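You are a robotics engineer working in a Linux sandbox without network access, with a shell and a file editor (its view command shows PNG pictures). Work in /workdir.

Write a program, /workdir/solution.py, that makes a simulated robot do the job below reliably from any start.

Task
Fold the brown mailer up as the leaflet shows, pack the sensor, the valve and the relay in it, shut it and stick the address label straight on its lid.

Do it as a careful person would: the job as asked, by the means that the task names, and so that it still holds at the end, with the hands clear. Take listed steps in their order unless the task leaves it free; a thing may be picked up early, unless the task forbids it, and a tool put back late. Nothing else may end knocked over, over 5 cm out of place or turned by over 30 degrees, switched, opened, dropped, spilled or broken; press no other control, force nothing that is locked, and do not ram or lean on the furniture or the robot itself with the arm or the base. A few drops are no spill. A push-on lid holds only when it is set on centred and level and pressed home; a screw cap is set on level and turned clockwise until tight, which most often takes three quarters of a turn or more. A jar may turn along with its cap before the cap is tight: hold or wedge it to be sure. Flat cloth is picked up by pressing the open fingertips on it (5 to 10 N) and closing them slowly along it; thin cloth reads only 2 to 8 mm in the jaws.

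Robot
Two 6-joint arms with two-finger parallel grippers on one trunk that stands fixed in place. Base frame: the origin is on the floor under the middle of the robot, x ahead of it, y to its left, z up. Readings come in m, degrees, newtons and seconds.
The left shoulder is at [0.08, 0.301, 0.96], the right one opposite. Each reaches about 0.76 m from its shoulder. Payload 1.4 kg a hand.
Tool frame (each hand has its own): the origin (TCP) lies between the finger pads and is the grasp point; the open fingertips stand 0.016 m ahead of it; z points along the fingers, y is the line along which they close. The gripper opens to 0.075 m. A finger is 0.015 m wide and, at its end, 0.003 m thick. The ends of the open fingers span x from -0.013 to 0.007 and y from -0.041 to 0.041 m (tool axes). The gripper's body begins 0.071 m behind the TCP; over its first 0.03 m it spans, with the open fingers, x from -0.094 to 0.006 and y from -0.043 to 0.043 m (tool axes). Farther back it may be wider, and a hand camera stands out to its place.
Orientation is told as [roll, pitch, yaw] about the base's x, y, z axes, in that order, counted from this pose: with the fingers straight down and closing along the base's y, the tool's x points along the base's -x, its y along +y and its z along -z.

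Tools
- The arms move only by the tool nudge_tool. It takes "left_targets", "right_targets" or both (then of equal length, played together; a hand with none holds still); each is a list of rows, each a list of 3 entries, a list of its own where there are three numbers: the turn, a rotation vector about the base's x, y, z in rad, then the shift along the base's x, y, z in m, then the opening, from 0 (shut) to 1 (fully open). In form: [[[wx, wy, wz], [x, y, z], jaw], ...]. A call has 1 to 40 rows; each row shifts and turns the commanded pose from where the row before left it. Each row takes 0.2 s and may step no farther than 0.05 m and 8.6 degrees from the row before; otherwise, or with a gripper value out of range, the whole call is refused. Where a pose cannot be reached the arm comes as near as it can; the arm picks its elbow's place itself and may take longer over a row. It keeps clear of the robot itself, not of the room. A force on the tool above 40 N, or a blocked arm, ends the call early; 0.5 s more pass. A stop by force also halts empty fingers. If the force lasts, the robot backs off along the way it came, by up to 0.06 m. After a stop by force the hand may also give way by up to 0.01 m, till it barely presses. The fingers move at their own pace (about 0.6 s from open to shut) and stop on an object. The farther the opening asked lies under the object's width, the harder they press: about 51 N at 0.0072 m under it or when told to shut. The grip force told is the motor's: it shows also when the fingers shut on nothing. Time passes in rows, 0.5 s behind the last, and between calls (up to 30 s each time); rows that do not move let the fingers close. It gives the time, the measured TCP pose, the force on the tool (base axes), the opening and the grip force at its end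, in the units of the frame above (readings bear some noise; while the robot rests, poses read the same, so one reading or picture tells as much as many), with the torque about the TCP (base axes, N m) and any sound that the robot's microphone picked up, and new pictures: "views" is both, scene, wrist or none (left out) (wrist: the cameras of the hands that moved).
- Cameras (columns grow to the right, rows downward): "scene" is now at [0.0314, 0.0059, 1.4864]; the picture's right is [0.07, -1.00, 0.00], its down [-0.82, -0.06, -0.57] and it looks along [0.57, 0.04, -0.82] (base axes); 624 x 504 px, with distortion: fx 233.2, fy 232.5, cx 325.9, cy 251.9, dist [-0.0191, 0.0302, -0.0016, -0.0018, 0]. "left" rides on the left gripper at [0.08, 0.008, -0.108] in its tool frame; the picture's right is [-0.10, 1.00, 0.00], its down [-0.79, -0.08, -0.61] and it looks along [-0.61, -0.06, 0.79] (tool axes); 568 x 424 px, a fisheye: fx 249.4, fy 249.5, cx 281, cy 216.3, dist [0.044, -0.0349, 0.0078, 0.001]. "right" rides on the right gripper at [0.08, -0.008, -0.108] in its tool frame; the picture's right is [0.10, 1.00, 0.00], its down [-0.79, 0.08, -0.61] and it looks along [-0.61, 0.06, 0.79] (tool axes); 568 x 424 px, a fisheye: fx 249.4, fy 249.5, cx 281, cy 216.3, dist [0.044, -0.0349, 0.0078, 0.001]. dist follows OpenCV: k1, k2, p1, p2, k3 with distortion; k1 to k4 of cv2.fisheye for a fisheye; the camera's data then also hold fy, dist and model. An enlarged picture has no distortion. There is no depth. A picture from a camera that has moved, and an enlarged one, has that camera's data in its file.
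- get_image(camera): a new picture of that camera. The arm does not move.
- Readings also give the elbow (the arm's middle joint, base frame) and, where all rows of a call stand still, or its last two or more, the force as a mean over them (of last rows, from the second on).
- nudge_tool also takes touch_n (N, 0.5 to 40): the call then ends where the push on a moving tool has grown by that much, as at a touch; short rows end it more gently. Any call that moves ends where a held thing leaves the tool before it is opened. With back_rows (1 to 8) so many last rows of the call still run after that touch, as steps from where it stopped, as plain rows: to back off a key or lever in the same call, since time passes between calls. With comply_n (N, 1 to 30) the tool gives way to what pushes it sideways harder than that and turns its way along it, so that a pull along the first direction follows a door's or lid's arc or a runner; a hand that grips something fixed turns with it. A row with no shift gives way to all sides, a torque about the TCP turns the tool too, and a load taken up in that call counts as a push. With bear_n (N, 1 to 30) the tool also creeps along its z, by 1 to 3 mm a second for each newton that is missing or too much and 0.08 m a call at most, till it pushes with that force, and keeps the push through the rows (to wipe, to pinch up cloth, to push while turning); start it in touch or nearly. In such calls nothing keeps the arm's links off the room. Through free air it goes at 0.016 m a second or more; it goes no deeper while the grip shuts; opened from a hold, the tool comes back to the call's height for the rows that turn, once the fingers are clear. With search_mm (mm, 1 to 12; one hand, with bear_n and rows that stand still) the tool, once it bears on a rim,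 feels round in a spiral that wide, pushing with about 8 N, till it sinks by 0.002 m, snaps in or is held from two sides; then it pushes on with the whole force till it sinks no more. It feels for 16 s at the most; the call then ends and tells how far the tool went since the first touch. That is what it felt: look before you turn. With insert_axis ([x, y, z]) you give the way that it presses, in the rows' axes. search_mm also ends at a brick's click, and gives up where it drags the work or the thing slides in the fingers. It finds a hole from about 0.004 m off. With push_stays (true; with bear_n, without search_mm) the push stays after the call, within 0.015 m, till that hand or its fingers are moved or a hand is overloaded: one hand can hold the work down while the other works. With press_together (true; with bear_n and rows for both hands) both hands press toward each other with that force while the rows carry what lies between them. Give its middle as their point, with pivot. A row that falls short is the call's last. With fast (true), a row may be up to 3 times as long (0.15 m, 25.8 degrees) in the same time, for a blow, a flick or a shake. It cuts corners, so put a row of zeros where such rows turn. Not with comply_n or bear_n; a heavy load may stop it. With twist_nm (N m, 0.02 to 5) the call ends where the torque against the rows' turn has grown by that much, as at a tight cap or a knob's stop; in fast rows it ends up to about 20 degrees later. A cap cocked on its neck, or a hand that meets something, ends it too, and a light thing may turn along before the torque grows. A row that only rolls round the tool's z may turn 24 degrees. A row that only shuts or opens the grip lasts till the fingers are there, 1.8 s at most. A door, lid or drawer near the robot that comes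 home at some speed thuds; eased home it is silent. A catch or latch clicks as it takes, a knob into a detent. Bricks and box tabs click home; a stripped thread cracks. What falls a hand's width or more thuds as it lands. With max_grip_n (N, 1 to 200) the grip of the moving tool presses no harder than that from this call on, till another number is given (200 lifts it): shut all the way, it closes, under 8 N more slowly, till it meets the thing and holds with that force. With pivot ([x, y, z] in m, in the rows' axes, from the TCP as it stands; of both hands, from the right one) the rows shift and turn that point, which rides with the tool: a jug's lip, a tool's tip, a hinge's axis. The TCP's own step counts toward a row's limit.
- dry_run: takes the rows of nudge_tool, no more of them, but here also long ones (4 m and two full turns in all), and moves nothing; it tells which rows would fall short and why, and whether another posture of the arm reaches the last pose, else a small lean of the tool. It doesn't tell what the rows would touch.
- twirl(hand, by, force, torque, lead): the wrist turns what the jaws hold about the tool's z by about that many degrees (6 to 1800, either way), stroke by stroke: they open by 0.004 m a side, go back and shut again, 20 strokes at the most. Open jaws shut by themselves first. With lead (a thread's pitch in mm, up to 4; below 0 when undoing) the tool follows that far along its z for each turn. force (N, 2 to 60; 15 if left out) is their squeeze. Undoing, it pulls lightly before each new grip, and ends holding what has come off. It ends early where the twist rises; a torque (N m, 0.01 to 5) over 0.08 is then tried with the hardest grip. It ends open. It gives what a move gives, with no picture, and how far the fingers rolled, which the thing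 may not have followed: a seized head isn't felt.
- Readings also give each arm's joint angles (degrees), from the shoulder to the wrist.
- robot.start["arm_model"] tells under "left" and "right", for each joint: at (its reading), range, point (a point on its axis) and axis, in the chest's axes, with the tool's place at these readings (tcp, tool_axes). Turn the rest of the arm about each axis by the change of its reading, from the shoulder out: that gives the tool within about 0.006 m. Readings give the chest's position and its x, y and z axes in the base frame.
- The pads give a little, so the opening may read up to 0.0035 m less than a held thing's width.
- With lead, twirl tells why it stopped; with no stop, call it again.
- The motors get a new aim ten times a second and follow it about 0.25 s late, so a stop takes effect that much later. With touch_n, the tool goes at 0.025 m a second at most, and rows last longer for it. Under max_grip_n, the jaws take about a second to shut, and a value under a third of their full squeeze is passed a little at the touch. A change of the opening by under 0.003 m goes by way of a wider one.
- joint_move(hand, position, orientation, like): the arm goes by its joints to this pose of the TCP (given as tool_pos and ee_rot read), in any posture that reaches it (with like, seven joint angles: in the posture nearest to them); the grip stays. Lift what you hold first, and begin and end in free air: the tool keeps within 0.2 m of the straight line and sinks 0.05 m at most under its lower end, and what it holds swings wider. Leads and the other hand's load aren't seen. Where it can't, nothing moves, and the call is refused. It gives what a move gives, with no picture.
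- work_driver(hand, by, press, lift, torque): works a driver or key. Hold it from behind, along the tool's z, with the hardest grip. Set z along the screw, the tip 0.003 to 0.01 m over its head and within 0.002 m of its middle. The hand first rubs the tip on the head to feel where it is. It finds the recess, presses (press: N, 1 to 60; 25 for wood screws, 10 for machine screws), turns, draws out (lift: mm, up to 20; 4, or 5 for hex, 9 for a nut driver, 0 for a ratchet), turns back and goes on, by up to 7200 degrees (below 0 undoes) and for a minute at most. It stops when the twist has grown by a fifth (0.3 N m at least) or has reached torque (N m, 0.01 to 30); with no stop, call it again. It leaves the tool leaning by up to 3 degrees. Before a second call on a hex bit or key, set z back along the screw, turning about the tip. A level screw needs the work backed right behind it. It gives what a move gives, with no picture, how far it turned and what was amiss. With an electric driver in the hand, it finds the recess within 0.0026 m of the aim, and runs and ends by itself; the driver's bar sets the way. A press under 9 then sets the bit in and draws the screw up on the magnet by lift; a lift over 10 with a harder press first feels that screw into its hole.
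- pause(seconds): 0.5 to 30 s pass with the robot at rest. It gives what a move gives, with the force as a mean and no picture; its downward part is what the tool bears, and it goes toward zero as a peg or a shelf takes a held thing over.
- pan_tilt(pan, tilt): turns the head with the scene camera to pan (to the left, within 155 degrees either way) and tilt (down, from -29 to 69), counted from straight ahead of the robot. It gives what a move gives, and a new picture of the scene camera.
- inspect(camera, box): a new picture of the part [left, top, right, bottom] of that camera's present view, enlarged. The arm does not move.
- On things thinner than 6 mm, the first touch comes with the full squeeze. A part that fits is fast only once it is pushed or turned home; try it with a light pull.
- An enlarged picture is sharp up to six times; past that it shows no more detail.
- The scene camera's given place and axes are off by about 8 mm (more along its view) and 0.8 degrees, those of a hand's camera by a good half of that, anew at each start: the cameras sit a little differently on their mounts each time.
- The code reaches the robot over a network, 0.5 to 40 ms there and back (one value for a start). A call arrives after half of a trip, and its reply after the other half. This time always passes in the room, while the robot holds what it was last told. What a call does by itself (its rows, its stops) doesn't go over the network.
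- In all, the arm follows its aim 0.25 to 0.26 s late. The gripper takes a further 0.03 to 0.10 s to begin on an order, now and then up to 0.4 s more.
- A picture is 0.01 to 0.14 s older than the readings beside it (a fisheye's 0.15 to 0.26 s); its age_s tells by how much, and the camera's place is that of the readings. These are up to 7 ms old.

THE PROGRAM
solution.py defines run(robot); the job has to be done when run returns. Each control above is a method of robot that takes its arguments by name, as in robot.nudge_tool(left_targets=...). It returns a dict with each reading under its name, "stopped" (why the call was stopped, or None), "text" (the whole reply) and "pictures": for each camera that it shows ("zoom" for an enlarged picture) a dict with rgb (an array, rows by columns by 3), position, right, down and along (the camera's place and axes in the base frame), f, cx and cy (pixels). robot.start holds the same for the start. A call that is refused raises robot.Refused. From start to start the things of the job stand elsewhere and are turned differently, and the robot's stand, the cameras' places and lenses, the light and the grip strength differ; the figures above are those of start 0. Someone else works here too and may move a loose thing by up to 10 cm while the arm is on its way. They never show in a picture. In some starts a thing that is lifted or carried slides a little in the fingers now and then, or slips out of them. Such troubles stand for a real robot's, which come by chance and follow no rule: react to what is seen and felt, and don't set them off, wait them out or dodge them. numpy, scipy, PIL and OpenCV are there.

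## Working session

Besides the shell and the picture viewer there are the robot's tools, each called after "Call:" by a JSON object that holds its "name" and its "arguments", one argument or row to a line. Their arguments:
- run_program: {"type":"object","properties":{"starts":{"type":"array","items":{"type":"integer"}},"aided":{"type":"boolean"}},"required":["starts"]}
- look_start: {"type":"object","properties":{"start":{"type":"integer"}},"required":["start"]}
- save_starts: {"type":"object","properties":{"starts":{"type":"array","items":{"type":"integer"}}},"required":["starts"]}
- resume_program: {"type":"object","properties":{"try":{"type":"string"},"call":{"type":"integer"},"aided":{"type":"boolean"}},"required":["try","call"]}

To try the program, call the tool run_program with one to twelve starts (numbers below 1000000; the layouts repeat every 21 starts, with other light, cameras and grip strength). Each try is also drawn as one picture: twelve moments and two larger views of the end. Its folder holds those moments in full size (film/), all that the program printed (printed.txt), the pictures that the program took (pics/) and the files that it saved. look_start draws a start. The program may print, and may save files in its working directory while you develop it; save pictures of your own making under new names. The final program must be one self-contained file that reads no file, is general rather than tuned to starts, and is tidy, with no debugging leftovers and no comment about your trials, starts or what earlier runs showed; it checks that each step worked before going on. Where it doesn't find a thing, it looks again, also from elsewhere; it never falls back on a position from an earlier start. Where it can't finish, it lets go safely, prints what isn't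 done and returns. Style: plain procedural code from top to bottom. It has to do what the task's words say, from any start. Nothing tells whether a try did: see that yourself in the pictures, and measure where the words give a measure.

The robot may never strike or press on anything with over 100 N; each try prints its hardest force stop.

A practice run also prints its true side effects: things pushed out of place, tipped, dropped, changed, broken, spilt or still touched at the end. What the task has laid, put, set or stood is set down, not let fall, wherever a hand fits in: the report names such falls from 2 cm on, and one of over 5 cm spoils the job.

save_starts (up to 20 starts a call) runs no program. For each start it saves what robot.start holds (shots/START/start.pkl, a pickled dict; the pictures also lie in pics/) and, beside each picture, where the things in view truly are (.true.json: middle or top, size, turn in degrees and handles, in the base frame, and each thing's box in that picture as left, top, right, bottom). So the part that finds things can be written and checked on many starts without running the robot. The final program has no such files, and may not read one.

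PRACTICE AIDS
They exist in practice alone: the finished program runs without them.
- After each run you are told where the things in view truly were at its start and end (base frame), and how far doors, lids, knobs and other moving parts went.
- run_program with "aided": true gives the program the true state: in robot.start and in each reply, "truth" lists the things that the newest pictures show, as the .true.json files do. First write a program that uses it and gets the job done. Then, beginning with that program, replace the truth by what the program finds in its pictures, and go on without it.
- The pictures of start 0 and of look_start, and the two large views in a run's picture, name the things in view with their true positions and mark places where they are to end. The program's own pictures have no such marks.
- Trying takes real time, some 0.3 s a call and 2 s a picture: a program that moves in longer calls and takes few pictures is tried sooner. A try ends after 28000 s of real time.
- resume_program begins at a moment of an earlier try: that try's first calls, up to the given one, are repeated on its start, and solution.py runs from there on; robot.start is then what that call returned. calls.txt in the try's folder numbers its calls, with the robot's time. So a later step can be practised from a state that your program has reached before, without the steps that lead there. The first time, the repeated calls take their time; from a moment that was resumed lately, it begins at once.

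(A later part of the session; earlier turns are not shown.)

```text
truly, parts that move: brown mailer left front ear turns from 90 (shut) to 0 (open) degrees: -0 at the start, -78.8 to 172 on the way, 89.5 at the end; brown mailer left wall top turns from 90 (shut) to 0 (open) degrees: 0 at the start, 0 to 90.5 on the way, 88.7 at the end; brown mailer left outer wall turns from 90 (shut) to 0 (open) degrees: -0 at the start, -0 to 90.4 on the way, 89.6 at the end; brown mailer left inner wall turns from 90 (shut) to 0 (open) degrees: 0 at the start, 0 to 104 on the way, 90.6 at the end; brown mailer front wall turns from 90 (shut) to 0 (open) degrees: 0 at the start, 0 to 162.3 on the way, 91.2 at the end; brown mailer left back ear turns from 90 (shut) to 0 (open) degrees: 0 at the start, 0 to 172 on the way, 89.5 at the end; brown mailer right inner wall turns from 90 (shut) to 0 (open) degrees: 0 at the start, 0 to 111.3 on the way, 91.3 at the end; brown mailer back wall turns from 90 (shut) to 0 (open) degrees: -0 at the start, -3.1 to 91.1 on the way, 84.1 at the end
131 Trouble: a move ended short: stopped in row 3 (right hand): the arm was blocked; the commanded pose
152 Trouble: a move ended short: stopped in row 3 (left hand): the force on the tool passed its limit a
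471 Trouble: the mailer does not look as it should
490 Trouble: a hand cannot get to its place
512 Trouble: a hand cannot get to its place
FAILED in shutting the lid call 512

start 32: the program ran to its end; ended at 927 s after 518 calls; force stops 0; side effects: none; picture: runs/068_start32/film.png
truly, at the start (base frame, m): brown mailer middle [0.368, -0.007, 0.741], turned -88.0 degrees; sensor middle [0.412, 0.376, 0.748], turned -161.0 degrees; brown mailer inside top [0.372, -0.007, 0.743], turned -88.0 degrees; valve middle [0.42, 0.253, 0.749], turned 160.0 degrees; relay middle [0.67, 0.129, 0.75], turned -123.0 degrees; address label middle [0.506, -0.389, 0.815], turned -113.0 degrees; brown mailer left front ear middle [0.273, 0.105, 0.741], turned to -0.0 degrees (shut 90.0, open 0.0); brown mailer left wall top middle [0.361, 0.154, 0.741], turned to 0.0 degrees (shut 90.0, open 0.0); brown mailer left outer wall middle [0.363, 0.118, 0.741], turned to -0.0 degrees (shut 90.0, open 0.0); brown mailer left inner wall middle [0.36, 0.19, 0.741], turned to 0.0 degrees (shut 90.0, open 0.0); label feeder middle [0.54, -0.405, 0.777], turned -113.0 degrees; brown mailer left back ear middle [0.454, 0.113, 0.741], turned to 0.0 degrees (shut 90.0, open 0.0); brown mailer front wall middle [0.277, -0.011, 0.741], turned to 0.0 degrees (shut 90.0, open 0.0); brown mailer back wall middle [0.46, -0.004, 0.741], turned to -0.0 degrees (shut 90.0, open 0.0); brown mailer left lid wing middle [0.546, 0.106, 0.741], turned to 0.0 degrees (shut 90.0, open 0.0); brown mailer right inner wall middle [0.377, -0.204, 0.741], turned to 0.0 degrees (shut 90.0, open 0.0)
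truly, at the end (base frame, m): brown mailer middle [0.37, 0.025, 0.741], turned -94.0 degrees; address label middle [0.374, 0.0, 0.806], turned -92.0 degrees; label feeder middle [0.54, -0.404, 0.777], turned -114.0 degrees; brown mailer left wall top middle [0.376, 0.115, 0.807], turned to 88.0 degrees (shut 90.0, open 0.0); brown mailer left outer wall middle [0.376, 0.118, 0.774], turned to 89.6 degrees (shut 90.0, open 0.0); brown mailer left inner wall middle [0.376, 0.111, 0.775], turned to 91.4 degrees (shut 90.0, open 0.0); brown mailer left lid wing middle [0.384, 0.107, 0.78], turned to 89.2 degrees (shut 90.0, open 0.0); brown mailer left back ear middle [0.412, 0.112, 0.775], turned to 89.7 degrees (shut 90.0, open 0.0); brown mailer right wall top middle [0.364, -0.065, 0.807], turned to 88.2 degrees (shut 90.0, open 0.0); brown mailer right outer wall middle [0.364, -0.068, 0.774], turned to 89.6 degrees (shut 90.0, open 0.0); brown mailer right front ear middle [0.332, -0.063, 0.772], turned to 89.5 degrees (shut 90.0, open 0.0); brown mailer right inner wall middle [0.365, -0.061, 0.775], turned to 91.1 degrees (shut 90.0, open 0.0); brown mailer right lid wing middle [0.373, -0.058, 0.78], turned to 89.2 degrees (shut 90.0, open 0.0); brown mailer right back ear middle [0.4, -0.067, 0.775], turned to 89.5 degrees (shut 90.0, open 0.0); brown mailer front wall middle [0.312, 0.029, 0.774], turned to 90.4 degrees (shut 90.0, open 0.0); brown mailer tuck flap middle [0.318, 0.028, 0.773], turned to 80.9 degrees (shut 90.0, open 0.0)
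truly, parts that move: brown mailer left front ear turns from 90 (shut) to 0 (open) degrees: -0 at the start, -78.9 to 172 on the way, 89.5 at the end; brown mailer left wall top turns from 90 (shut) to 0 (open) degrees: 0 at the start, 0 to 98.9 on the way, 88 at the end; brown mailer left outer wall turns from 90 (shut) to 0 (open) degrees: -0 at the start, -0 to 90.5 on the way, 89.6 at the end; brown mailer left inner wall turns from 90 (shut) to 0 (open) degrees: 0 at the start, 0 to 101.2 on the way, 91.4 at the end; brown mailer left back ear turns from 90 (shut) to 0 (open) degrees: 0 at the start, 0 to 172 on the way, 89.7 at the end; brown mailer front wall turns from 90 (shut) to 0 (open) degrees: 0 at the start, 0 to 161.9 on the way, 90.4 at the end; brown mailer back wall turns from 90 (shut) to 0 (open) degrees: -0 at the start, -0.4 to 91.2 on the way, 84.2 at the end; brown mailer left lid wing turns from 90 (shut) to 0 (open) degrees: 0 at the start, 0 to 172 on the way, 89.2 at the end
399 Trouble: the mailer does not look as it should
518 The label lies 7 mm and 1.6 degrees off its place.
```

```bash
cd /workdir && cat dev/lg.sh && for s in 29 33; do echo == $s; dev/lg.sh 068_start$s 'CHECKPOINT 18' 'zzz' 260 | head -40; done
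```

```text
#!/bin/bash
# lg.sh run from-pattern to-pattern [width] : a terse part of the debug log
awk "/$2/,/$3/" /workdir/runs/$1/dbg.txt | grep -v "stops so far[^,]*, the hardest at [0-9]* N'\]" | grep -v '^  File\|^    \|Traceback\|\] part \|^$' | sed -E 's/ +-?0\. +-?0\. +-?0\. +-?0\. +-?0\. +-?0\. / /; s/[LR](front|back)ear=(8[7-9]|9[0-5]) //g; s/[LR]outer=(89|90) //g; s/the commanded pose is now the measured one//; s/ +/ /g' | cut -c1-${4:-170}
== 29
CHECKPOINT 18 call 347 t 662.9
 done: the right wing
[357] pinch l at [-36.2 73.2 214.5] miss [ 1.8 -4.3 1.2] rot [-1.2 -0.5 0.4] F [-2. -2.5 2.3] gap 2.0 grip 58
[358] turned -28 l at [-39. 87.8 168.2] miss [-1. 3. -0.7] rot [-0.8 -0.5 1.1] F [-1.1 -3. 3.4] gap 2.0 grip 58
[359] turned | Rwalltop=89 tuckflap=116 Llidwing=91 Rinner=91 lid=-24 Rlidwing=92 front=90 box[-3. -2. 1.] y1 t0
[363] tipped l at [-60.9 -22.1 116.7] miss [ -2.9 -11.3 -16.8] rot [-4. 1.6 -0.1] F [0.4 0.5 3.1] gap 0.0 grip 44
[367] look [-10.5 -13.6 0.1] {'back': 87, 'lid': 28, 'tuck': 56} 0.84 | Rlidwing=92 Rwalltop=89 Rinner=91 Llidwing=91 Lwalltop=88 box[-14. -16. 1.] y1 t0
CHECKPOINT 19 call 367 t 707.9
 done: the tuck flap
[375] lid 25.0 | Rwalltop=89 Rlidwing=92 Rinner=91 Llidwing=91 front=90 Lwalltop=88 lid=21 box[-3. -2. 1.] y1 t0
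[377] look left [ 1.1 -0.3 -0.1] [ 0.4 1.6 4.1 -0.6 -1.5 1. ] 0.71 | Rwalltop=89 Rlidwing=92 Rinner=91 Llidwing=91 front=90 Lwalltop=88 lid=21 box[-3. -2. 1.] y1 t0
[377] lid 23.916149407596635 89.29703018364884 50.45407954524576 | Rwalltop=89 Rlidwing=92 Rinner=91 Llidwing=91 front=90 Lwalltop=88 lid=21 box[-5. -2. 1.] y1 t0
[382] steer [-0.8 -0.3 -1.8] [2.6 1.5 6.6] in 0.8 gap 75.0 74.3 | Rwalltop=89 tuckflap=72 Rlidwing=92 lid=36 Rinner=91 Llidwing=91 front=90 box[-5. -2. 1.] y1 t0
[383] steer [-1. 1.9 -1.1] [ 3. -0. 7.5] in 2.2 gap 67.1 67.1 | tuckflap=90 Rwalltop=89 Rlidwing=92 lid=39 Rinner=91 Llidwing=91 front=90 box[-5. -2. 1.] y1 t0
[384] steer [-2.1 2.9 0.1] [ 3.9 -2.1 7.9] in 2.6 gap 60.4 60.1 | tuckflap=101 Rwalltop=89 Rlidwing=92 lid=42 Rinner=91 Llidwing=91 front=90 box[-5. -2. 1.] y1 t0
[385] steer [-2.5 2.5 0.3] [ 4.9 -3.9 8.2] in 2.1 gap 54.5 54.5 | tuckflap=110 Rwalltop=89 Rlidwing=92 lid=43 Rinner=91 Llidwing=91 front=90 box[-5. -2. 1.] y1 t0
[386] steer [-2.8 0.9 -0.5] [ 6. -4.6 8.5] in 1.0 gap 49.0 48.6 | tuckflap=117 Rwalltop=89 Rlidwing=92 lid=46 Rinner=91 Llidwing=91 front=90 box[-5. -2. 1.] y1 t0
[387] steer [-1.6 4. 1.7] [ 6.6 -7.3 8.3] in 3.0 gap 48.9 48.6 | tuckflap=119 Rwalltop=89 Rlidwing=92 lid=46 Rinner=91 Llidwing=91 front=90 box[-5. -2. 1.] y1 t0
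[388] steer [0.2 6.2 6.5] [ 6.6 -11.4 6.1] in 4.3 gap 48.9 48.6 | tuckflap=120 Rwalltop=89 Rlidwing=92 lid=46 Rinner=91 front=90 Llidwing=91 box[-5. -2. 1.] y1 t0
[389] steer [ 1.9 8.1 11.3] [ 5.8 -17.4 1.9] in 6.9 gap 48.5 48.6 | tuckflap=122 Rwalltop=89 Rlidwing=92 lid=48 Rinner=91 front=90 Llidwing=91 box[-5. -2. 1.] y1 t0
[389] l at [ 26.9 -34.4 90. ] miss [ 1.9 8.1 11.3] rot [ 3.3 -0.4 4. ] F [-0.7 -2.1 2.9] gap 48.5 grip 0
[390] swing | tuckflap=122 Rwalltop=89 Rlidwing=92 lid=48 Rinner=91 front=90 Llidwing=91 box[-5. -2. 1.] y1 t0
[391] l at [ 33.8 34.1 136. ] miss [ 8.8 45.8 51.9] rot [13.2 -4.1 1.7] F [-7.6 -4.6 17.1] gap 68.3 grip 19
[392] let go | tuckflap=78 Rwalltop=89 Rinner=91 lid=28 Rlidwing=92 Llidwing=91 front=90 box[-3. 2. 1.] y-2 t0
[393] pressed l at [ 35.3 34.8 132.7] miss [10.3 48.5 64.3] rot [12.7 -6. 1.5] F [-13.7 -8.8 29.5] gap 67.5 grip 14
[394] pressed | tuckflap=75 Rwalltop=89 Rinner=91 lid=27 Rlidwing=92 front=90 Llidwing=91 box[-3. 2. 1.] y-2 t0
 ! 395 ['stopped in row 12 (left hand): the held thing left the tool; ']
[400] lid 64.0 | Llidwing=91 Lwalltop=88 tuckflap=69 lid=8 Linner=92 back=84 Rlidwing=92 box[-12. -70. 1.] y-1 t0
[402] look left [-2.1 -0.6 -0.2] [ 0.9 -3.2 3.8 -1.2 -0.1 1.6] 0.32 | Llidwing=91 Lwalltop=88 tuckflap=69 lid=8 Linner=92 back=84 Rlidwing=92 box[-12. -70. 1.] y-1 t0
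<run_path>.Failed: the mailer does not look as it should
 | Llidwing=91 Lwalltop=88 tuckflap=69 lid=8 Linner=92 back=84 Rlidwing=92 box[-12. -70. 1.] y-1 t0
Trouble: the mailer does not look as it should
[405] look [-7.7 7.9 -2. ] {'lid': 65} 0.46 | Rlidwing=92 Rwalltop=89 Llidwing=91 Lwalltop=88 Rinner=91 box[-12. -70. 1.] y-1 t0
[409] lid 64.0 | Llidwing=91 Lwalltop=88 tuckflap=69 lid=8 Linner=92 back=84 Rlidwing=92 box[ -2. -78. 1.] y1 t0
[411] look left [-2. -0.9 -0.4] [ 0. -0.1 0.2 -0.1 -0. 0.1] 0.27 | Llidwing=91 Lwalltop=88 tuckflap=69 lid=8 Linner=92 back=84 Rlidwing=92 box[ -2. -78. 1.] y1 t0
<run_path>.Failed: the mailer does not look as it should
 | Llidwing=91 Lwalltop=88 tuckflap=69 lid=8 Linner=92 back=84 Rlidwing=92 box[ -2. -78. 1.] y1 t0
Trouble: the mailer does not look as it should
[414] look [-0.2 0.1 -0. ] {'lid': 65} 0.46 | Rlidwing=92 Rwalltop=89 Llidwing=91 Lwalltop=88 Rinner=91 box[ -2. -78. 1.] y1 t0
[418] lid 64.0 | Llidwing=91 Lwalltop=88 tuckflap=69 lid=8 Linner=92 back=84 Rlidwing=92 box[ -2. -78. 1.] y1 t0
== 33
CHECKPOINT 18 call 350 t 667.7
 done: the right wing
[360] pinch l at [-37.7 73.5 213.2] miss [ 0.3 -3.7 -0.2] rot [-0.9 -0.4 -0.2] F [-0.8 -3.3 0.7] gap 1.9 grip 59
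[361] turned -32 l at [-36.2 93.8 172.7] miss [1.8 2.3 5.4] rot [ 0.2 -1.5 0.9] F [ 1.8 -2.7 2.9] gap 1.9 grip 59
[362] turned | Rwalltop=89 tuckflap=111 Rinner=90 Llidwing=75 lid=-21 Rlidwing=92 front=91 box[-1. -2. 1.] y-1 t0
[366] tipped l at [-61.2 9.6 163.9] miss [-3.2 20.3 30.4] rot [ 5.4 -3.8 4. ] F [-4.2 4.5 8.3] gap 0.0 grip 45
[370] look [ -6.5 -18.8 11. ] {'back': 80, 'lid': 27, 'tuck': 56} 0.91 | Llidwing=77 Rwalltop=89 Lwalltop=95 Rlidwing=92 Rinner=90 box[ -8. -21. 1.] y10 t0
CHECKPOINT 19 call 370 t 712.1
 done: the tuck flap
[378] lid 16.0 | Rwalltop=89 Rinner=90 Rlidwing=92 Llidwing=77 front=91 Lwalltop=95 lid=10 box[-1. -2. 1.] y-1 t0
[380] look left [ 1.3 1.3 -0.2] [-2.5 1.4 -3.8 0.8 1. -1.1] 0.62 | Rwalltop=89 Rinner=90 Rlidwing=92 Llidwing=77 front=91 Lwalltop=95 lid=10 box[-1. -2. 1.] y-1 t0
[380] lid 12.762477554091518 79.23978421194425 50.270335162544086 | Rwalltop=89 Rinner=90 Rlidwing=92 Llidwing=77 front=91 Lwalltop=95 lid=10 box[-3. -3. 1.] y-1 t0
[386] steer [1.2 7. 3.5] [ 0.1 -1.9 1.3] in 3.5 gap 75.0 74.3 | tuckflap=94 Rwalltop=89 lid=24 Rlidwing=92 Rinner=90 Llidwing=77 front=90 box[-3. -3. 1.] y-1 t0
[387] steer [ 2. 12.2 10.2] [-0.7 -8.6 -1.7] in 5.3 gap 67.4 67.1 | tuckflap=105 Rwalltop=89 lid=24 Rlidwing=92 Rinner=90 Llidwing=77 front=90 box[-3. -3. 1.] y-1 t0
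[388] steer [ 3.9 14.7 14.3] [ -2.2 -16.8 -6.2] in 6.5 gap 60.9 60.1 | tuckflap=114 Rwalltop=89 lid=25 Rlidwing=92 Rinner=90 Llidwing=76 front=90 box[-3. -3. 1.] y-1 t0
[389] steer [ 5.7 11.7 16.4] [ -4.5 -22.7 -12.2] in 3.3 gap 54.9 54.5 | tuckflap=119 Rwalltop=89 lid=25 Rlidwing=92 Rinner=90 Llidwing=76 front=90 box[-3. -3. 1.] y-1 t0
[390] steer [ 6.2 10.3 16.4] [ -7. -27.6 -18.4] in 2.4 gap 48.8 48.6 | tuckflap=124 Rwalltop=89 lid=25 Rlidwing=92 Rinner=90 Llidwing=76 front=90 box[-3. -3. 1.] y-1 t0
[391] steer [ 7. 11.5 17.4] [ -9.8 -33.7 -24.8] in 3.8 gap 48.9 48.6 | tuckflap=126 Rwalltop=89 lid=25 Rlidwing=92 Rinner=90 Llidwing=75 front=90 box[-3. -3. 1.] y-1 t0
[392] steer [ 7.2 16.7 28.4] [-12.7 -43.7 -35.2] in 8.8 gap 49.8 48.6 | tuckflap=132 Rwalltop=89 lid=25 Rlidwing=92 Rinner=90 Llidwing=75 front=90 box[-6. -8. 2.] y2 t0
[393] steer [ 7.1 16.9 43.2] [-15.5 -55.5 -52. ] in 12.4 gap 49.9 48.6 | tuckflap=139 Rwalltop=89 lid=25 Rlidwing=92 Rinner=90 Llidwing=74 front=90 box[-10. -17. 2.] y7 t0
[393] l at [ 32.1 -25.6 121.8] miss [ 7.1 16.9 43.2] rot [ 10.9 -13.2 9.8] F [-0.6 6.5 13.5] gap 49.9 grip 8
[394] swing | tuckflap=139 Rwalltop=89 lid=25 Rlidwing=92 Rinner=90 Llidwing=74 front=90 box[-10. -17. 2.] y7 t0
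[395] l at [ 43.7 37.9 147.4] miss [18.7 49.6 63.4] rot [13.2 -8.5 4. ] F [-11.8 -1.5 19.7] gap 67.3 grip 8
[396] let go | tuckflap=78 Rwalltop=89 Rinner=90 Rlidwing=91 lid=25 front=90 Llidwing=74 box[2. 6. 1.] y-6 t0
[397] pressed l at [ 44.5 36.1 140.6] miss [19.5 49.8 72.1] rot [13.1 -9. 3.7] F [-17.6 -6.1 35.3] gap 67.3 grip 8
[398] pressed | tuckflap=75 Rwalltop=89 Rinner=90 Rlidwing=91 lid=25 front=90 Llidwing=74 box[2. 6. 1.] y-7 t0
 ! 399 ['stopped in row 12 (left hand): the held thing left the tool; ']
[404] lid 43.0 | Llidwing=74 Lwalltop=92 tuckflap=76 lid=8 Linner=87 back=84 front=90 box[-28. -57. 1.] y-9 t0
[406] look left [-0.8 0.9 -0.4] [-0.9 -1.6 6.2 -1.9 0.4 0.4] 0.16 | Llidwing=74 Lwalltop=92 tuckflap=76 lid=8 Linner=87 back=84 front=90 box[-28. -57. 1.] y-9 t0
<run_path>.Failed: the mailer does not look as it should
 | Llidwing=74 Lwalltop=92 tuckflap=76 lid=8 Linner=87 back=84 front=90 box[-28. -57. 1.] y-9 t0
Trouble: the mailer does not look as it should
[409] look [-18.4 3.9 -7.4] {'lid': 43} 0.54 | Llidwing=74 Rwalltop=89 Lwalltop=92 Rlidwing=91 Rinner=90 box[-28. -57. 1.] y-9 t0
[413] lid 61.0 | Llidwing=74 Lwalltop=92 tuckflap=76 lid=8 Linner=87 back=84 front=90 box[ -2. -62. 1.] y-1 t0
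[415] look left [4.2 0.8 0.2] [-0.1 0.2 -0.5 0.1 0. -0.1] 0.28 | Llidwing=74 Lwalltop=92 tuckflap=76 lid=8 Linner=87 back=84 front=90 box[ -2. -62. 1.] y-1 t0
<run_path>.Failed: the mailer does not look as it should
 | Llidwing=74 Lwalltop=92 tuckflap=76 lid=8 Linner=87 back=84 front=90 box[ -2. -62. 1.] y-1 t0
Trouble: the mailer does not look as it should
[418] look [-0.1 0.4 0. ] {'lid': 94} 0.41 | Llidwing=74 Lwalltop=92 Rwalltop=89 Rlidwing=91 Linner=87 box[ -2. -62. 1.] y-1 t0
[422] lid 61.0 | Llidwing=74 Lwalltop=92 tuckflap=76 lid=8 Linner=87 back=84 front=90 box[ -2. -62. 1.] y-1 t0
```

```bash
cd /workdir && cat src/c_see.py src/e_find.py
```

```text
# ---------------------------------------------------------------- pictures

def camera_pose(pic):
    T = shift(1000 * np.array(pic['position']))
    u, _, v = np.linalg.svd(np.column_stack([pic['right'], pic['down'], pic['along']]))
    T[:3, :3] = u @ v
    return T


def project(pic, p):
    """Pixels of points given in the camera's axes."""
    x, y, z = np.moveaxis(p, -1, 0)
    k = pic.get('dist')
    if 'fish' in str(pic.get('model')):
        r = np.hypot(x, y) + 1e-9
        t = np.minimum(np.arctan2(r, z), 1.6)
        g = t * (1 + k[0] * t ** 2 + k[1] * t ** 4 + k[2] * t ** 6 + k[3] * t ** 8) / r
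        x, y = x * g, y * g
    else:
        x, y = x / np.maximum(z, 1), y / np.maximum(z, 1)
        if k is not None:
            r = np.minimum(x * x + y * y, 4)
            g = 1 + k[0] * r + k[1] * r * r
            x, y = x * g + 2 * k[2] * x * y + k[3] * (r + 2 * x * x), y * g + k[2] * (r + 2 * y * y) + 2 * k[3] * x * y
    return np.stack([pic['cx'] + pic['f'] * x, pic['cy'] + pic.get('fy', pic['f']) * y], -1)


def sample(image, px):
    return cv2.remap(image, px.astype(np.float32), None, cv2.INTER_LINEAR, borderValue=0)


def prepare(pic):
    """Adds to a picture how brown each pixel is, how much like the table, and where it shows anything."""
    rgb = pic['rgb'].astype(np.float32)
    red, green, blue = np.moveaxis(cv2.GaussianBlur(rgb, (0, 0), 0.8) + 4, -1, 0)
    warm, mid = np.log(red / blue), np.log(green / blue)
    valid = np.ones(warm.shape, np.uint8)
    if 'fish' in str(pic.get('model')):
        valid[:] = 0
        cv2.circle(valid, (int(pic['cx']), int(pic['cy'])), 268, 1, -1)
    grey = (valid > 0) & (blue > 50) & (warm < 0.1) & (warm > -0.45)
    if grey.any():
        warm, mid = warm - np.median(warm[grey]), mid - np.median(mid[grey])
    pic['brown'] = ((warm > 0.3) & (warm < 1.15) & (mid > 0.42 * warm) & (mid < 0.8 * warm)).astype(np.float32)
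    ratio = np.median((blue / red)[pic['brown'] > 0]) if pic['brown'].any() else 0.55
    pic['pale'] = rgb[..., 2] - 0.8 * ratio * rgb[..., 0]
    pic['red'] = cv2.GaussianBlur(rgb[..., 0] - 0.4 * rgb[..., 2], (0, 0), 1)
    pic['warm'], pic['valid'] = warm, cv2.erode(valid, np.ones((5, 5), np.uint8), borderValue=0)
    return pic


def mailer_mask(pic, T, poses, scale=1):
    """The pixels that the mailer covers, with T leading from its axes to the camera's."""
    mask = np.zeros(np.multiply(pic['valid'].shape, scale), np.uint8)
    for name, (points, _) in RIMS.items():
        px = np.clip(project(pic, at(T @ poses[name], np.concatenate([points, points.mean(0)[None]]))), -3000, 3000)
        for face in ((px + 0.5) * scale - 0.5) * 8:
            cv2.fillPoly(mask, [face.astype(np.int32)], 1, shift=3)
    return mask


def match_outline(pic, T, folds, reach):
    """Pairs points of the mailer's outline with the nearest border between card and background in the picture."""
    poses = panel_poses(folds)
    mask = mailer_mask(pic, T, poses, 2).astype(np.float32)
    names, points, px, normal = [], [], [], []
    for name, (rim, way) in RIMS.items():
        p = project(pic, at(T @ poses[name], rim))
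        n = unit(project(pic, at(T @ poses[name], rim + way)) - p)[..., ::-1] * [1, -1]
        plus, minus = (sample(mask, (p + k * n) * 2 + 0.5) for k in (2.5, -2.5))
        n = n * np.sign(minus - plus)[..., None]
        outer = (np.sum((p - p[::-1]) * n, -1) > 0) & (abs(minus - plus) > 0.9)
        outer &= sample(mask, (p + 7 * n) * 2 + 0.5) < 0.1
        names += [name] * outer.sum()
        points.append(rim[outer]), px.append(p[outer]), normal.append(n[outer])
    names, points, px, normal = np.array(names), np.vstack(points), np.vstack(px), np.vstack(normal)
    if len(px) == 0:
        return names, points, px, normal, 0
    steps = np.arange(-reach - 6, reach + 6.1, 0.5)
    line = px[:, None] + steps[:, None] * normal[:, None]
    pale, brown, valid = (sample(pic[k].astype(np.float32), line) for k in ('pale', 'brown', 'valid'))
    i = np.arange(12, len(steps) - 12)
    rise = (pale[:, i + 2] - pale[:, i - 2]) / (pale[:, i + 5] + 10).clip(10)
    good = (brown[:, i - 12] > 0.5) & (brown[:, i + 7] < 0.5) & (brown[:, i + 12] < 0.5) & (valid[:, i + 5] * valid[:, i - 12] > 0.9)
    rise = np.where(good & (rise > 0.1), pale[:, i + 2] - pale[:, i - 2], 0)
    best = np.argmax(rise / (1 + (steps[i] / reach) ** 2), 1)
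    rows = np.arange(len(px))
    found = (rise[rows, best] > 0) & (best > 0) & (best < len(i) - 1)
    near = i[best][:, None] + np.arange(-3, 4)
    slope = (pale[rows[:, None], near + 1] - pale[rows[:, None], near - 1]).clip(1e-3) ** 2
    offset = (steps[near] * slope).sum(1) / slope.sum(1)
    seen = int(((valid[:, len(steps) // 2] > 0.9) & (brown[:, len(steps) // 2 - 12] > 0.5)).sum())
    return names[found], points[found], (px + offset[:, None] * normal)[found], normal[found], seen


def match_lines(pic, T, folds, reach):
    """Pairs points of the creases, cuts and slots in view with the nearest dark lines in the picture."""
    poses = panel_poses(folds)
    lines = [line for line in LINES if all(abs(folds.get(name, 0)) < 8 for name in line[1])]
    if not lines:
        return np.array([], str), np.zeros((0, 3)), np.zeros((0, 2)), np.zeros((0, 2)), 0
    names = np.array([panel for panel, _, p in lines for _ in p])
    points = np.vstack([p for _, _, p in lines])
    here, along, across = (np.vstack([at(poses[panel], p + unit(p[1] - p[0]) @ R) for panel, _, p in lines])
                           for R in (np.zeros((3, 3)), np.eye(3), turn(Z, 90)[:3, :3]))
    px, along, across = (project(pic, at(T, p)) for p in (here, along, across))
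    along = unit(along - px)
    normal = along[:, ::-1] * [1, -1]
    scale = abs(np.sum((across - px) * normal, 1))
    steps = np.arange(-reach - 1, reach + 1.1, 0.5)
    line = px[:, None] + steps[:, None] * normal[:, None]
    flank = (np.maximum(3, 5 * scale)[:, None] * normal)[:, None]
    middle, one, other = (sum(sample(pic['red'], line + k * flank + j * along[:, None]) for j in (-2, 0, 2)) for k in (0, 1, -1))
    clear = np.min([sample(pic['brown'] * pic['valid'], line + k * flank) for k in (1.3, -1.3)], 0) > 0.9
    depth = np.where(clear, 1 - middle / np.minimum(one, other).clip(10), 0)
    best = np.argmax(depth / (1 + (steps / reach) ** 2), 1)
    deepest = depth[np.arange(len(px)), best]
    weight = (depth - 0.5 * deepest[:, None]).clip(0) * (abs(steps - steps[best, None]) < 2 + 3 * scale[:, None])
    offset = weight @ steps / (weight.sum(1) + 1e-9)
    seen = clear[:, len(steps) // 2] & (scale > 0.5) & ~hidden(here, inv(T)[:3, 3], poses)
    found = seen & (deepest > 0.05) & (best > 0) & (best < len(steps) - 1)
    return names[found], points[found], (px + offset[:, None] * normal)[found], normal[found], int(seen.sum())


def match(pic, T, folds, reach):
    edges, lines = match_outline(pic, T, folds, reach), match_lines(pic, T, folds, min(reach, 10))
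    if reach > 12:
        return edges
    return (*[np.concatenate(pair) for pair in zip(edges[:4], lines[:4])], edges[4] + lines[4])


def outline_misses(pic, T, folds, pairs):
    names, points, px, normal, _ = pairs
    poses = panel_poses(folds)
    moved = np.empty_like(points)
    for name in set(names):
        moved[names == name] = at(poses[name], points[names == name])
    return np.sum((project(pic, at(T, moved)) - px) * normal, 1)


def fluting(pic, T, folds, name, edge):
    """How plainly a picture shows the card's flutes along the cut edge of a panel."""
    points = np.concatenate([np.linspace(a, b, int(2 * np.hypot(*np.subtract(a, b)))) for a, b in zip(edge, edge[1:])])
    points = np.stack([np.c_[points, np.full(len(points), z)] for z in np.arange(-1.5, 4.6, 0.5)])
    line = sample(np.log(pic['rgb'][..., 0].astype(np.float32) + 6), project(pic, at(T @ panel_poses(folds)[name], points)))
    return np.median(abs(cv2.GaussianBlur(line, (7, 1), 1) - cv2.GaussianBlur(line, (31, 1), 6)), 1).max()


def fit_shape(pic, explain, spread):
    """Finds rough numbers v, within three times their spread, for which the mailer covers the brown of a picture."""
    worth = pic['brown'] - 0.4

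    def score(v):
        (T,), folds = explain(v)
        return (mailer_mask(pic, T, panel_poses(folds)) * worth).sum() - 30 * np.sum((v / spread) ** 2)

    v = np.zeros(len(spread))
    for size in (1, 0.5, 0.25, 0.12):
        for step in size * np.diag(spread)[spread > 1.9]:
            v = max((v + k * step for k in (0, 1, -1, 2, -2)), key=score)
    return v


def fit_outline(pics, explain, spread, reaches, start=0):
    """Finds the numbers v, each about as large as its spread, for which explain(v) lays the mailer on the pictures.

    explain gives the mailer's pose in each camera, and its folds. Returned are v and the share of the
    outline in view that fits.
    """
    spread = np.asarray(spread, float)
    v = np.zeros(len(spread)) + start
    centre = v * (abs(v) > spread)

    def misses(v):
        poses, folds = explain(v)
        return np.concatenate([outline_misses(p, T, folds, m) for p, T, m in zip(pics, poses, matches)])

    for reach in reaches:
        poses, folds = explain(v)
        matches = [match(p, T, folds, reach) for p, T in zip(pics, poses)]
        miss = misses(v)
        J = np.column_stack([(misses(v + 0.05 * e) - miss) / 0.05 for e in np.eye(len(v))])
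        step = np.zeros(len(v))
        for width in reach * np.array([1, 0.6, 0.4, 0.3, 0.25, 0.25]):
            weight = 1 / (1 + ((miss + J @ step) / width) ** 2) ** 2 / (4 * width) ** 2
            information = J.T @ (J * weight[:, None])
            step = -np.linalg.solve(information + np.diag(spread ** -2), J.T @ (weight * miss) + (v - centre) / spread ** 2)
        v = v + step
    return v, (abs(misses(v)) < 1.3).sum() / max(sum(m[4] for m in matches), 100)


# ---------------------------------------------------------------- finding the mailer, and where the hands truly are

MOUNT = {'left': twist(np.array([79.8, 7.9, -107.3, -28.43, -31.37, 91.77])),
         'right': twist(np.array([79.8, -7.9, -107.3, -30.55, -27.72, 81.10]))}
FINGER_EDGE = np.array([(6.5, 44.5, -8), (6, 40, 16), (6, 37.5, 16), (-6, 37.5, 16), (-27, 38, -8)])


def picture(camera):
    call('pause', seconds=0.5)
    return prepare(dict(call('get_image', camera=camera)['pictures'][camera]))


def scene_camera(pic):
    return camera_pose(pic) @ S['scene']


def hand_camera(h):
    return tool_pose(h) @ S[h]['mount']


def enlarged(place, half):
    """An enlarged picture of what the scene camera sees round a place."""
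    view = S['view']
    p = at(inv(scene_camera(view)), place)
    u, v = project(view, p)
    size = view['f'] * half / p[2]
    height, width = view['rgb'].shape[:2]
    box = np.clip([u - size, v - 0.8 * size, u + size, v + 0.8 * size], 0, [width - 1, height - 1] * 2)
    return prepare(dict(call('inspect', camera='scene', box=[int(b) for b in box])['pictures']['zoom']))


def from_above(pic, camera, image, height=0, scale=3):
    """An image of a camera laid on the table's plane; rows run along x and columns along y, scale mm each."""
    x, y = np.mgrid[100:900:scale, -700:700:scale].astype(float)
    return sample(image, project(pic, at(inv(camera), np.stack([x, y, np.full_like(x, TABLE + height)], -1))))


def find_blank(pic):
    """The pose of the flat blank, by trying its shape at every turn."""
    brown = from_above(pic, scene_camera(pic), pic['brown'], scale=5)
    brown = np.pad(2 * brown - 1, 70, constant_values=-1)
    best = (-1e9, None)
    for yaw in range(0, 360, 4):
        shape = np.zeros((141, 141), np.float32)
        for _, _, _, outline in PANELS.values():
            corners = np.array(outline) @ turn(Z, yaw)[:2, :2].T / 5 + 70
            cv2.fillPoly(shape, [np.round(corners[:, ::-1]).astype(np.int32)], 1)
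        _, score, _, (j, i) = cv2.minMaxLoc(cv2.matchTemplate(brown, shape, cv2.TM_CCORR))
        if score / shape.sum() > best[0]:
            best = (score / shape.sum(), flat_pose(100 + 5 * i, -700 + 5 * j, yaw))
    return best[1] if best[0] > 0.3 else None


def fit_mount(h, pic):
    """The hand camera's place on the hand, from the open fingertips in front of the card."""
    rgb = pic['rgb'].astype(np.float32)
    red = rgb[..., 0] - 0.8 * rgb[..., 2]
    t = np.r_[np.arange(0.1, 0.95, 0.07), 1.3, 1.5, 1.7, np.arange(3.1, 3.95, 0.07)]
    edge = np.column_stack([np.interp(t, range(5), c) for c in FINGER_EDGE.T])
    ahead = np.column_stack([np.interp(t + 0.01, range(5), c) for c in FINGER_EDGE.T])
    edge, ahead = (np.vstack([e, e * [1, -1, 1]]) for e in (edge, ahead))
    v = np.zeros(3)

    def pixels(v, points=edge):
        return project(pic, at(inv(shift(v) @ MOUNT[h]), points))

    for reach in (14, 10, 5, 3, 3):
        px = pixels(v)
        normal = unit(pixels(v, ahead) - px)[:, ::-1] * [-1, 1] * np.sign(edge[:, 1:2])
        steps = np.arange(-reach, reach + 0.1, 0.25)
        line = px[:, None] + steps[:, None] * normal[:, None]
        rise = (sample(red, line + normal[:, None]) - sample(red, line - normal[:, None])).clip(0)
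        rise *= (rise > 0.6 * rise.max(1, keepdims=True)) & (abs(steps - steps[rise.argmax(1), None]) < 2)
        good = rise.max(1) > 0.4 * np.percentile(rise.max(1), 80)
        found = px + normal * ((rise @ steps) / (rise.sum(1) + 1e-9))[:, None]
        fit = least_squares(lambda v: np.r_[np.sum((pixels(v) - found) * normal, 1)[good], v / 10], v,
                            loss='cauchy', f_scale=reach / 5)
        v = fit.x
    return shift(v) @ MOUNT[h] if (abs(fit.fun) < 1).sum() > 0.7 * len(edge) else None


def sight(pic, camera, box):
    """The flat blank's pose in a camera, from a guess that may be some degrees off."""
    pivot = shift(0, 0, -200 if 'dist' in pic else 0)

    def explain(v):
        return [inv(camera @ pivot @ twist(v) @ inv(pivot)) @ box], {}

    v, share = fit_outline([pic], explain, [15] * 3 + [4] * 3, (40, 40, 30, 20, 12, 7, 4, 3, 3))
    return explain(v)[0][0] if share > 0.5 else None


def find_mailer():
    """Finds the flat blank with the scene camera, and by it that camera's true height and tilt."""
    for pan, tilt in ((0, 58), (15, 50), (-15, 64)):
        S['view'] = prepare(dict(call('pan_tilt', pan=pan, tilt=tilt)['pictures']['scene']))
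        box = find_blank(S['view'])
        if box is None:
            continue
        pic = enlarged(at(box, [0, 70, 0]), 330)
        T = sight(pic, scene_camera(pic), box)
        if T is not None:
            S['box'] = box
            return pic, T
    raise Failed('the flat mailer is not to be seen')


def calibrate(scene_pic, scene_sight):
    """Finds the offsets of all joints and the cameras' true places from views of the flat blank."""
    views = []
    centre = at(S['box'], [0, 30, 0])
    for h, s in SIDE.items():
        mounts = []
        for yaw, lean, height in ((20, (0, 0), 70), (80, (0, -0.3), 90), (-35, (0.3, -0.2), 100), (45, (0.1, 0), 60)):
            frame = flat_pose(np.clip(centre[0], 380, 440), s * max(s * centre[1] + 20, -30), -s * yaw)
            travel(**{h: [aim([-40, 0, height], [lean[0], s * lean[1], -1], Y, frame=frame, jaw=OPEN)]})
            pic = picture(h)
            mounts.append(fit_mount(h, pic))
            T = sight(pic, hand_camera(h), S['box'])
            if T is not None:
                views.append((h, read_joints(h), T))
        travel(**{h: [aside(h)]})
        mounts = [m for m in mounts if m is not None]
        if not mounts or sum(v[0] == h for v in views) < 2:
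            raise Failed('the %s camera does not show the blank and the fingers' % h)
        S[h]['mount'] = shift(np.median([m[:3, 3] for m in mounts], 0) - MOUNT[h][:3, 3]) @ MOUNT[h]

    def misses(v):
        box = S['box'] @ flat_pose(*v[:3], 0)
        scene = inv(camera_pose(scene_pic)) @ box @ inv(scene_sight)
        out = [scene[:3, 3] / 6, rotvec(scene) / 0.5, v[3:] / 2]
        for h, q, T in views:
            seen = box @ inv(S[h]['mount'] @ T)
            told = forward(h, q + (v[3:9] if h == 'left' else v[9:]))
            out += [(seen - told)[:3, 3] / 1.5, rotvec(seen @ inv(told)) / [0.4, 0.4, 0.8], (seen - forward(h, q))[:3, 3] / 10]
        return np.concatenate(out)

    fit = least_squares(misses, np.zeros(15), loss='soft_l1')
    v = fit.x
    S['box'] = S['box'] @ flat_pose(*v[:3], 0)
    S['scene'] = inv(camera_pose(scene_pic)) @ S['box'] @ inv(scene_sight)
    for h, offsets in (('left', v[3:9]), ('right', v[9:])):
        S[h]['offsets'] = offsets
        S[h]['way'] = way(forward(h, S[h]['q'] + offsets))
    debug('calibration', v[3:9], v[9:], [S[h]['mount'][:3, 3] - MOUNT[h][:3, 3] for h in SIDE], round(np.sqrt(np.mean(fit.fun ** 2)), 2), len(views))


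def look(h=None, moved=3, unsure=None, half=290, needed=True):
    """Updates the mailer's pose and unsure folds from the scene camera, or these and the hand's pose from its camera.

    Returns the share of the outline that fits; a needed look fails where that is small.
    """
    unsure = unsure or {}
    pic = S['picture'] = picture(h) if h else enlarged(at(S['box'], [0, 40, 60]), half)
    if h:
        S[h]['local'] = np.zeros(6)
    camera = tool_pose(h) if h else scene_camera(pic)

    def state(v):
        folds = {**S['folds'], **{name: S['folds'].get(name, 0) + a for name, a in zip(unsure, v[9:])}}
        return S['box'] @ flat_pose(*v[:3], 0), folds

    def explain(v):
        box, folds = state(v)
        return [inv(twist_at(camera, v[3:9]) @ S[h]['mount'] if h else camera @ twist(v[3:9])) @ box], folds

    own = np.array([1.5, 1.5, 2, 0.6, 0.6, 1] if h else [0.3] * 3 + [0.03] * 3)
    share, v = 0, None
    for far, loose in ((moved, 1), (moved, 5)) if h else ((moved, 1), (20, 1), (50, 1)):
        spread = np.r_[far, far, min(far / 2.5, 12), loose * own, list(unsure.values())]
        fit = (fit_outline([pic], explain, spread, (30, 20) * (loose > 1) + (20, 12, 7, 4, 3, 3)) if h else
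               fit_outline([pic], explain, spread, (12, 7, 4, 3, 3), fit_shape(pic, explain, spread)))
        if v is None or fit[1] > share + 0.1:
            v, share = fit
        if share > (0.8 if h else 0.6):
            break
    debug('look', h or '', v[:3], v[3:9] if h else dict(zip(unsure, [round(state(v)[1][k]) for k in unsure])), round(share, 2), overlay=(pic, explain(v)[0][0], state(v)[1]))
    if share > 0.4:
        S['box'], S['folds'] = state(v)
        if h:
            S[h]['local'] = v[3:9]
    if h:
        S[h]['way'] = {**S[h]['way'], 'pose': twist_at(forward(h, S[h]['q'] + S[h]['offsets']), S[h]['local'] - S[h]['trim'])}
    require(share > 0.4 or not needed, 'the mailer does not look as it should')
    return share


def see_fold(name, edges, angles):
    """Measures a fold by the cut edges of its panel in the last picture."""
    T = inv(scene_camera(S['picture'])) @ S['box']
    plain = np.array([min(fluting(S['picture'], T, {**S['folds'], name: a}, name, edge) for edge in edges) for a in angles])
    if plain.max() > 0.07:
        S['folds'][name] = angles[(plain > 0.85 * plain.max()) & (abs(angles - angles[plain.argmax()]) < 7)].mean()
    debug('edge', name, round(plain.max(), 2), fold(name))
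    return fold(name)


def see_front_wall():
    return see_fold('front', [[(15 * s, -124), (85 * s, -124)] for s in (1, -1)], np.arange(50, 101))


def see_front_ear(h):
    edge = [(-SIDE[h] * x, -y) for x, y in ((100, 120.5), (120, 120.5), (141, 108.7))]
    return see_fold('front_ear' + LETTER[h], [edge], np.arange(-60, 121, 3))


def flap_shows(h):
    """Whether the last picture shows card beside a side wall."""
    points = [[(-SIDE[h] * x, y, 0) for x in (120, 130, 140)] for y in range(-40, 41, 10)]
    return sample(S['picture']['brown'], project(S['picture'], at(inv(scene_camera(S['picture'])) @ S['box'], points))).mean() > 0.3
```

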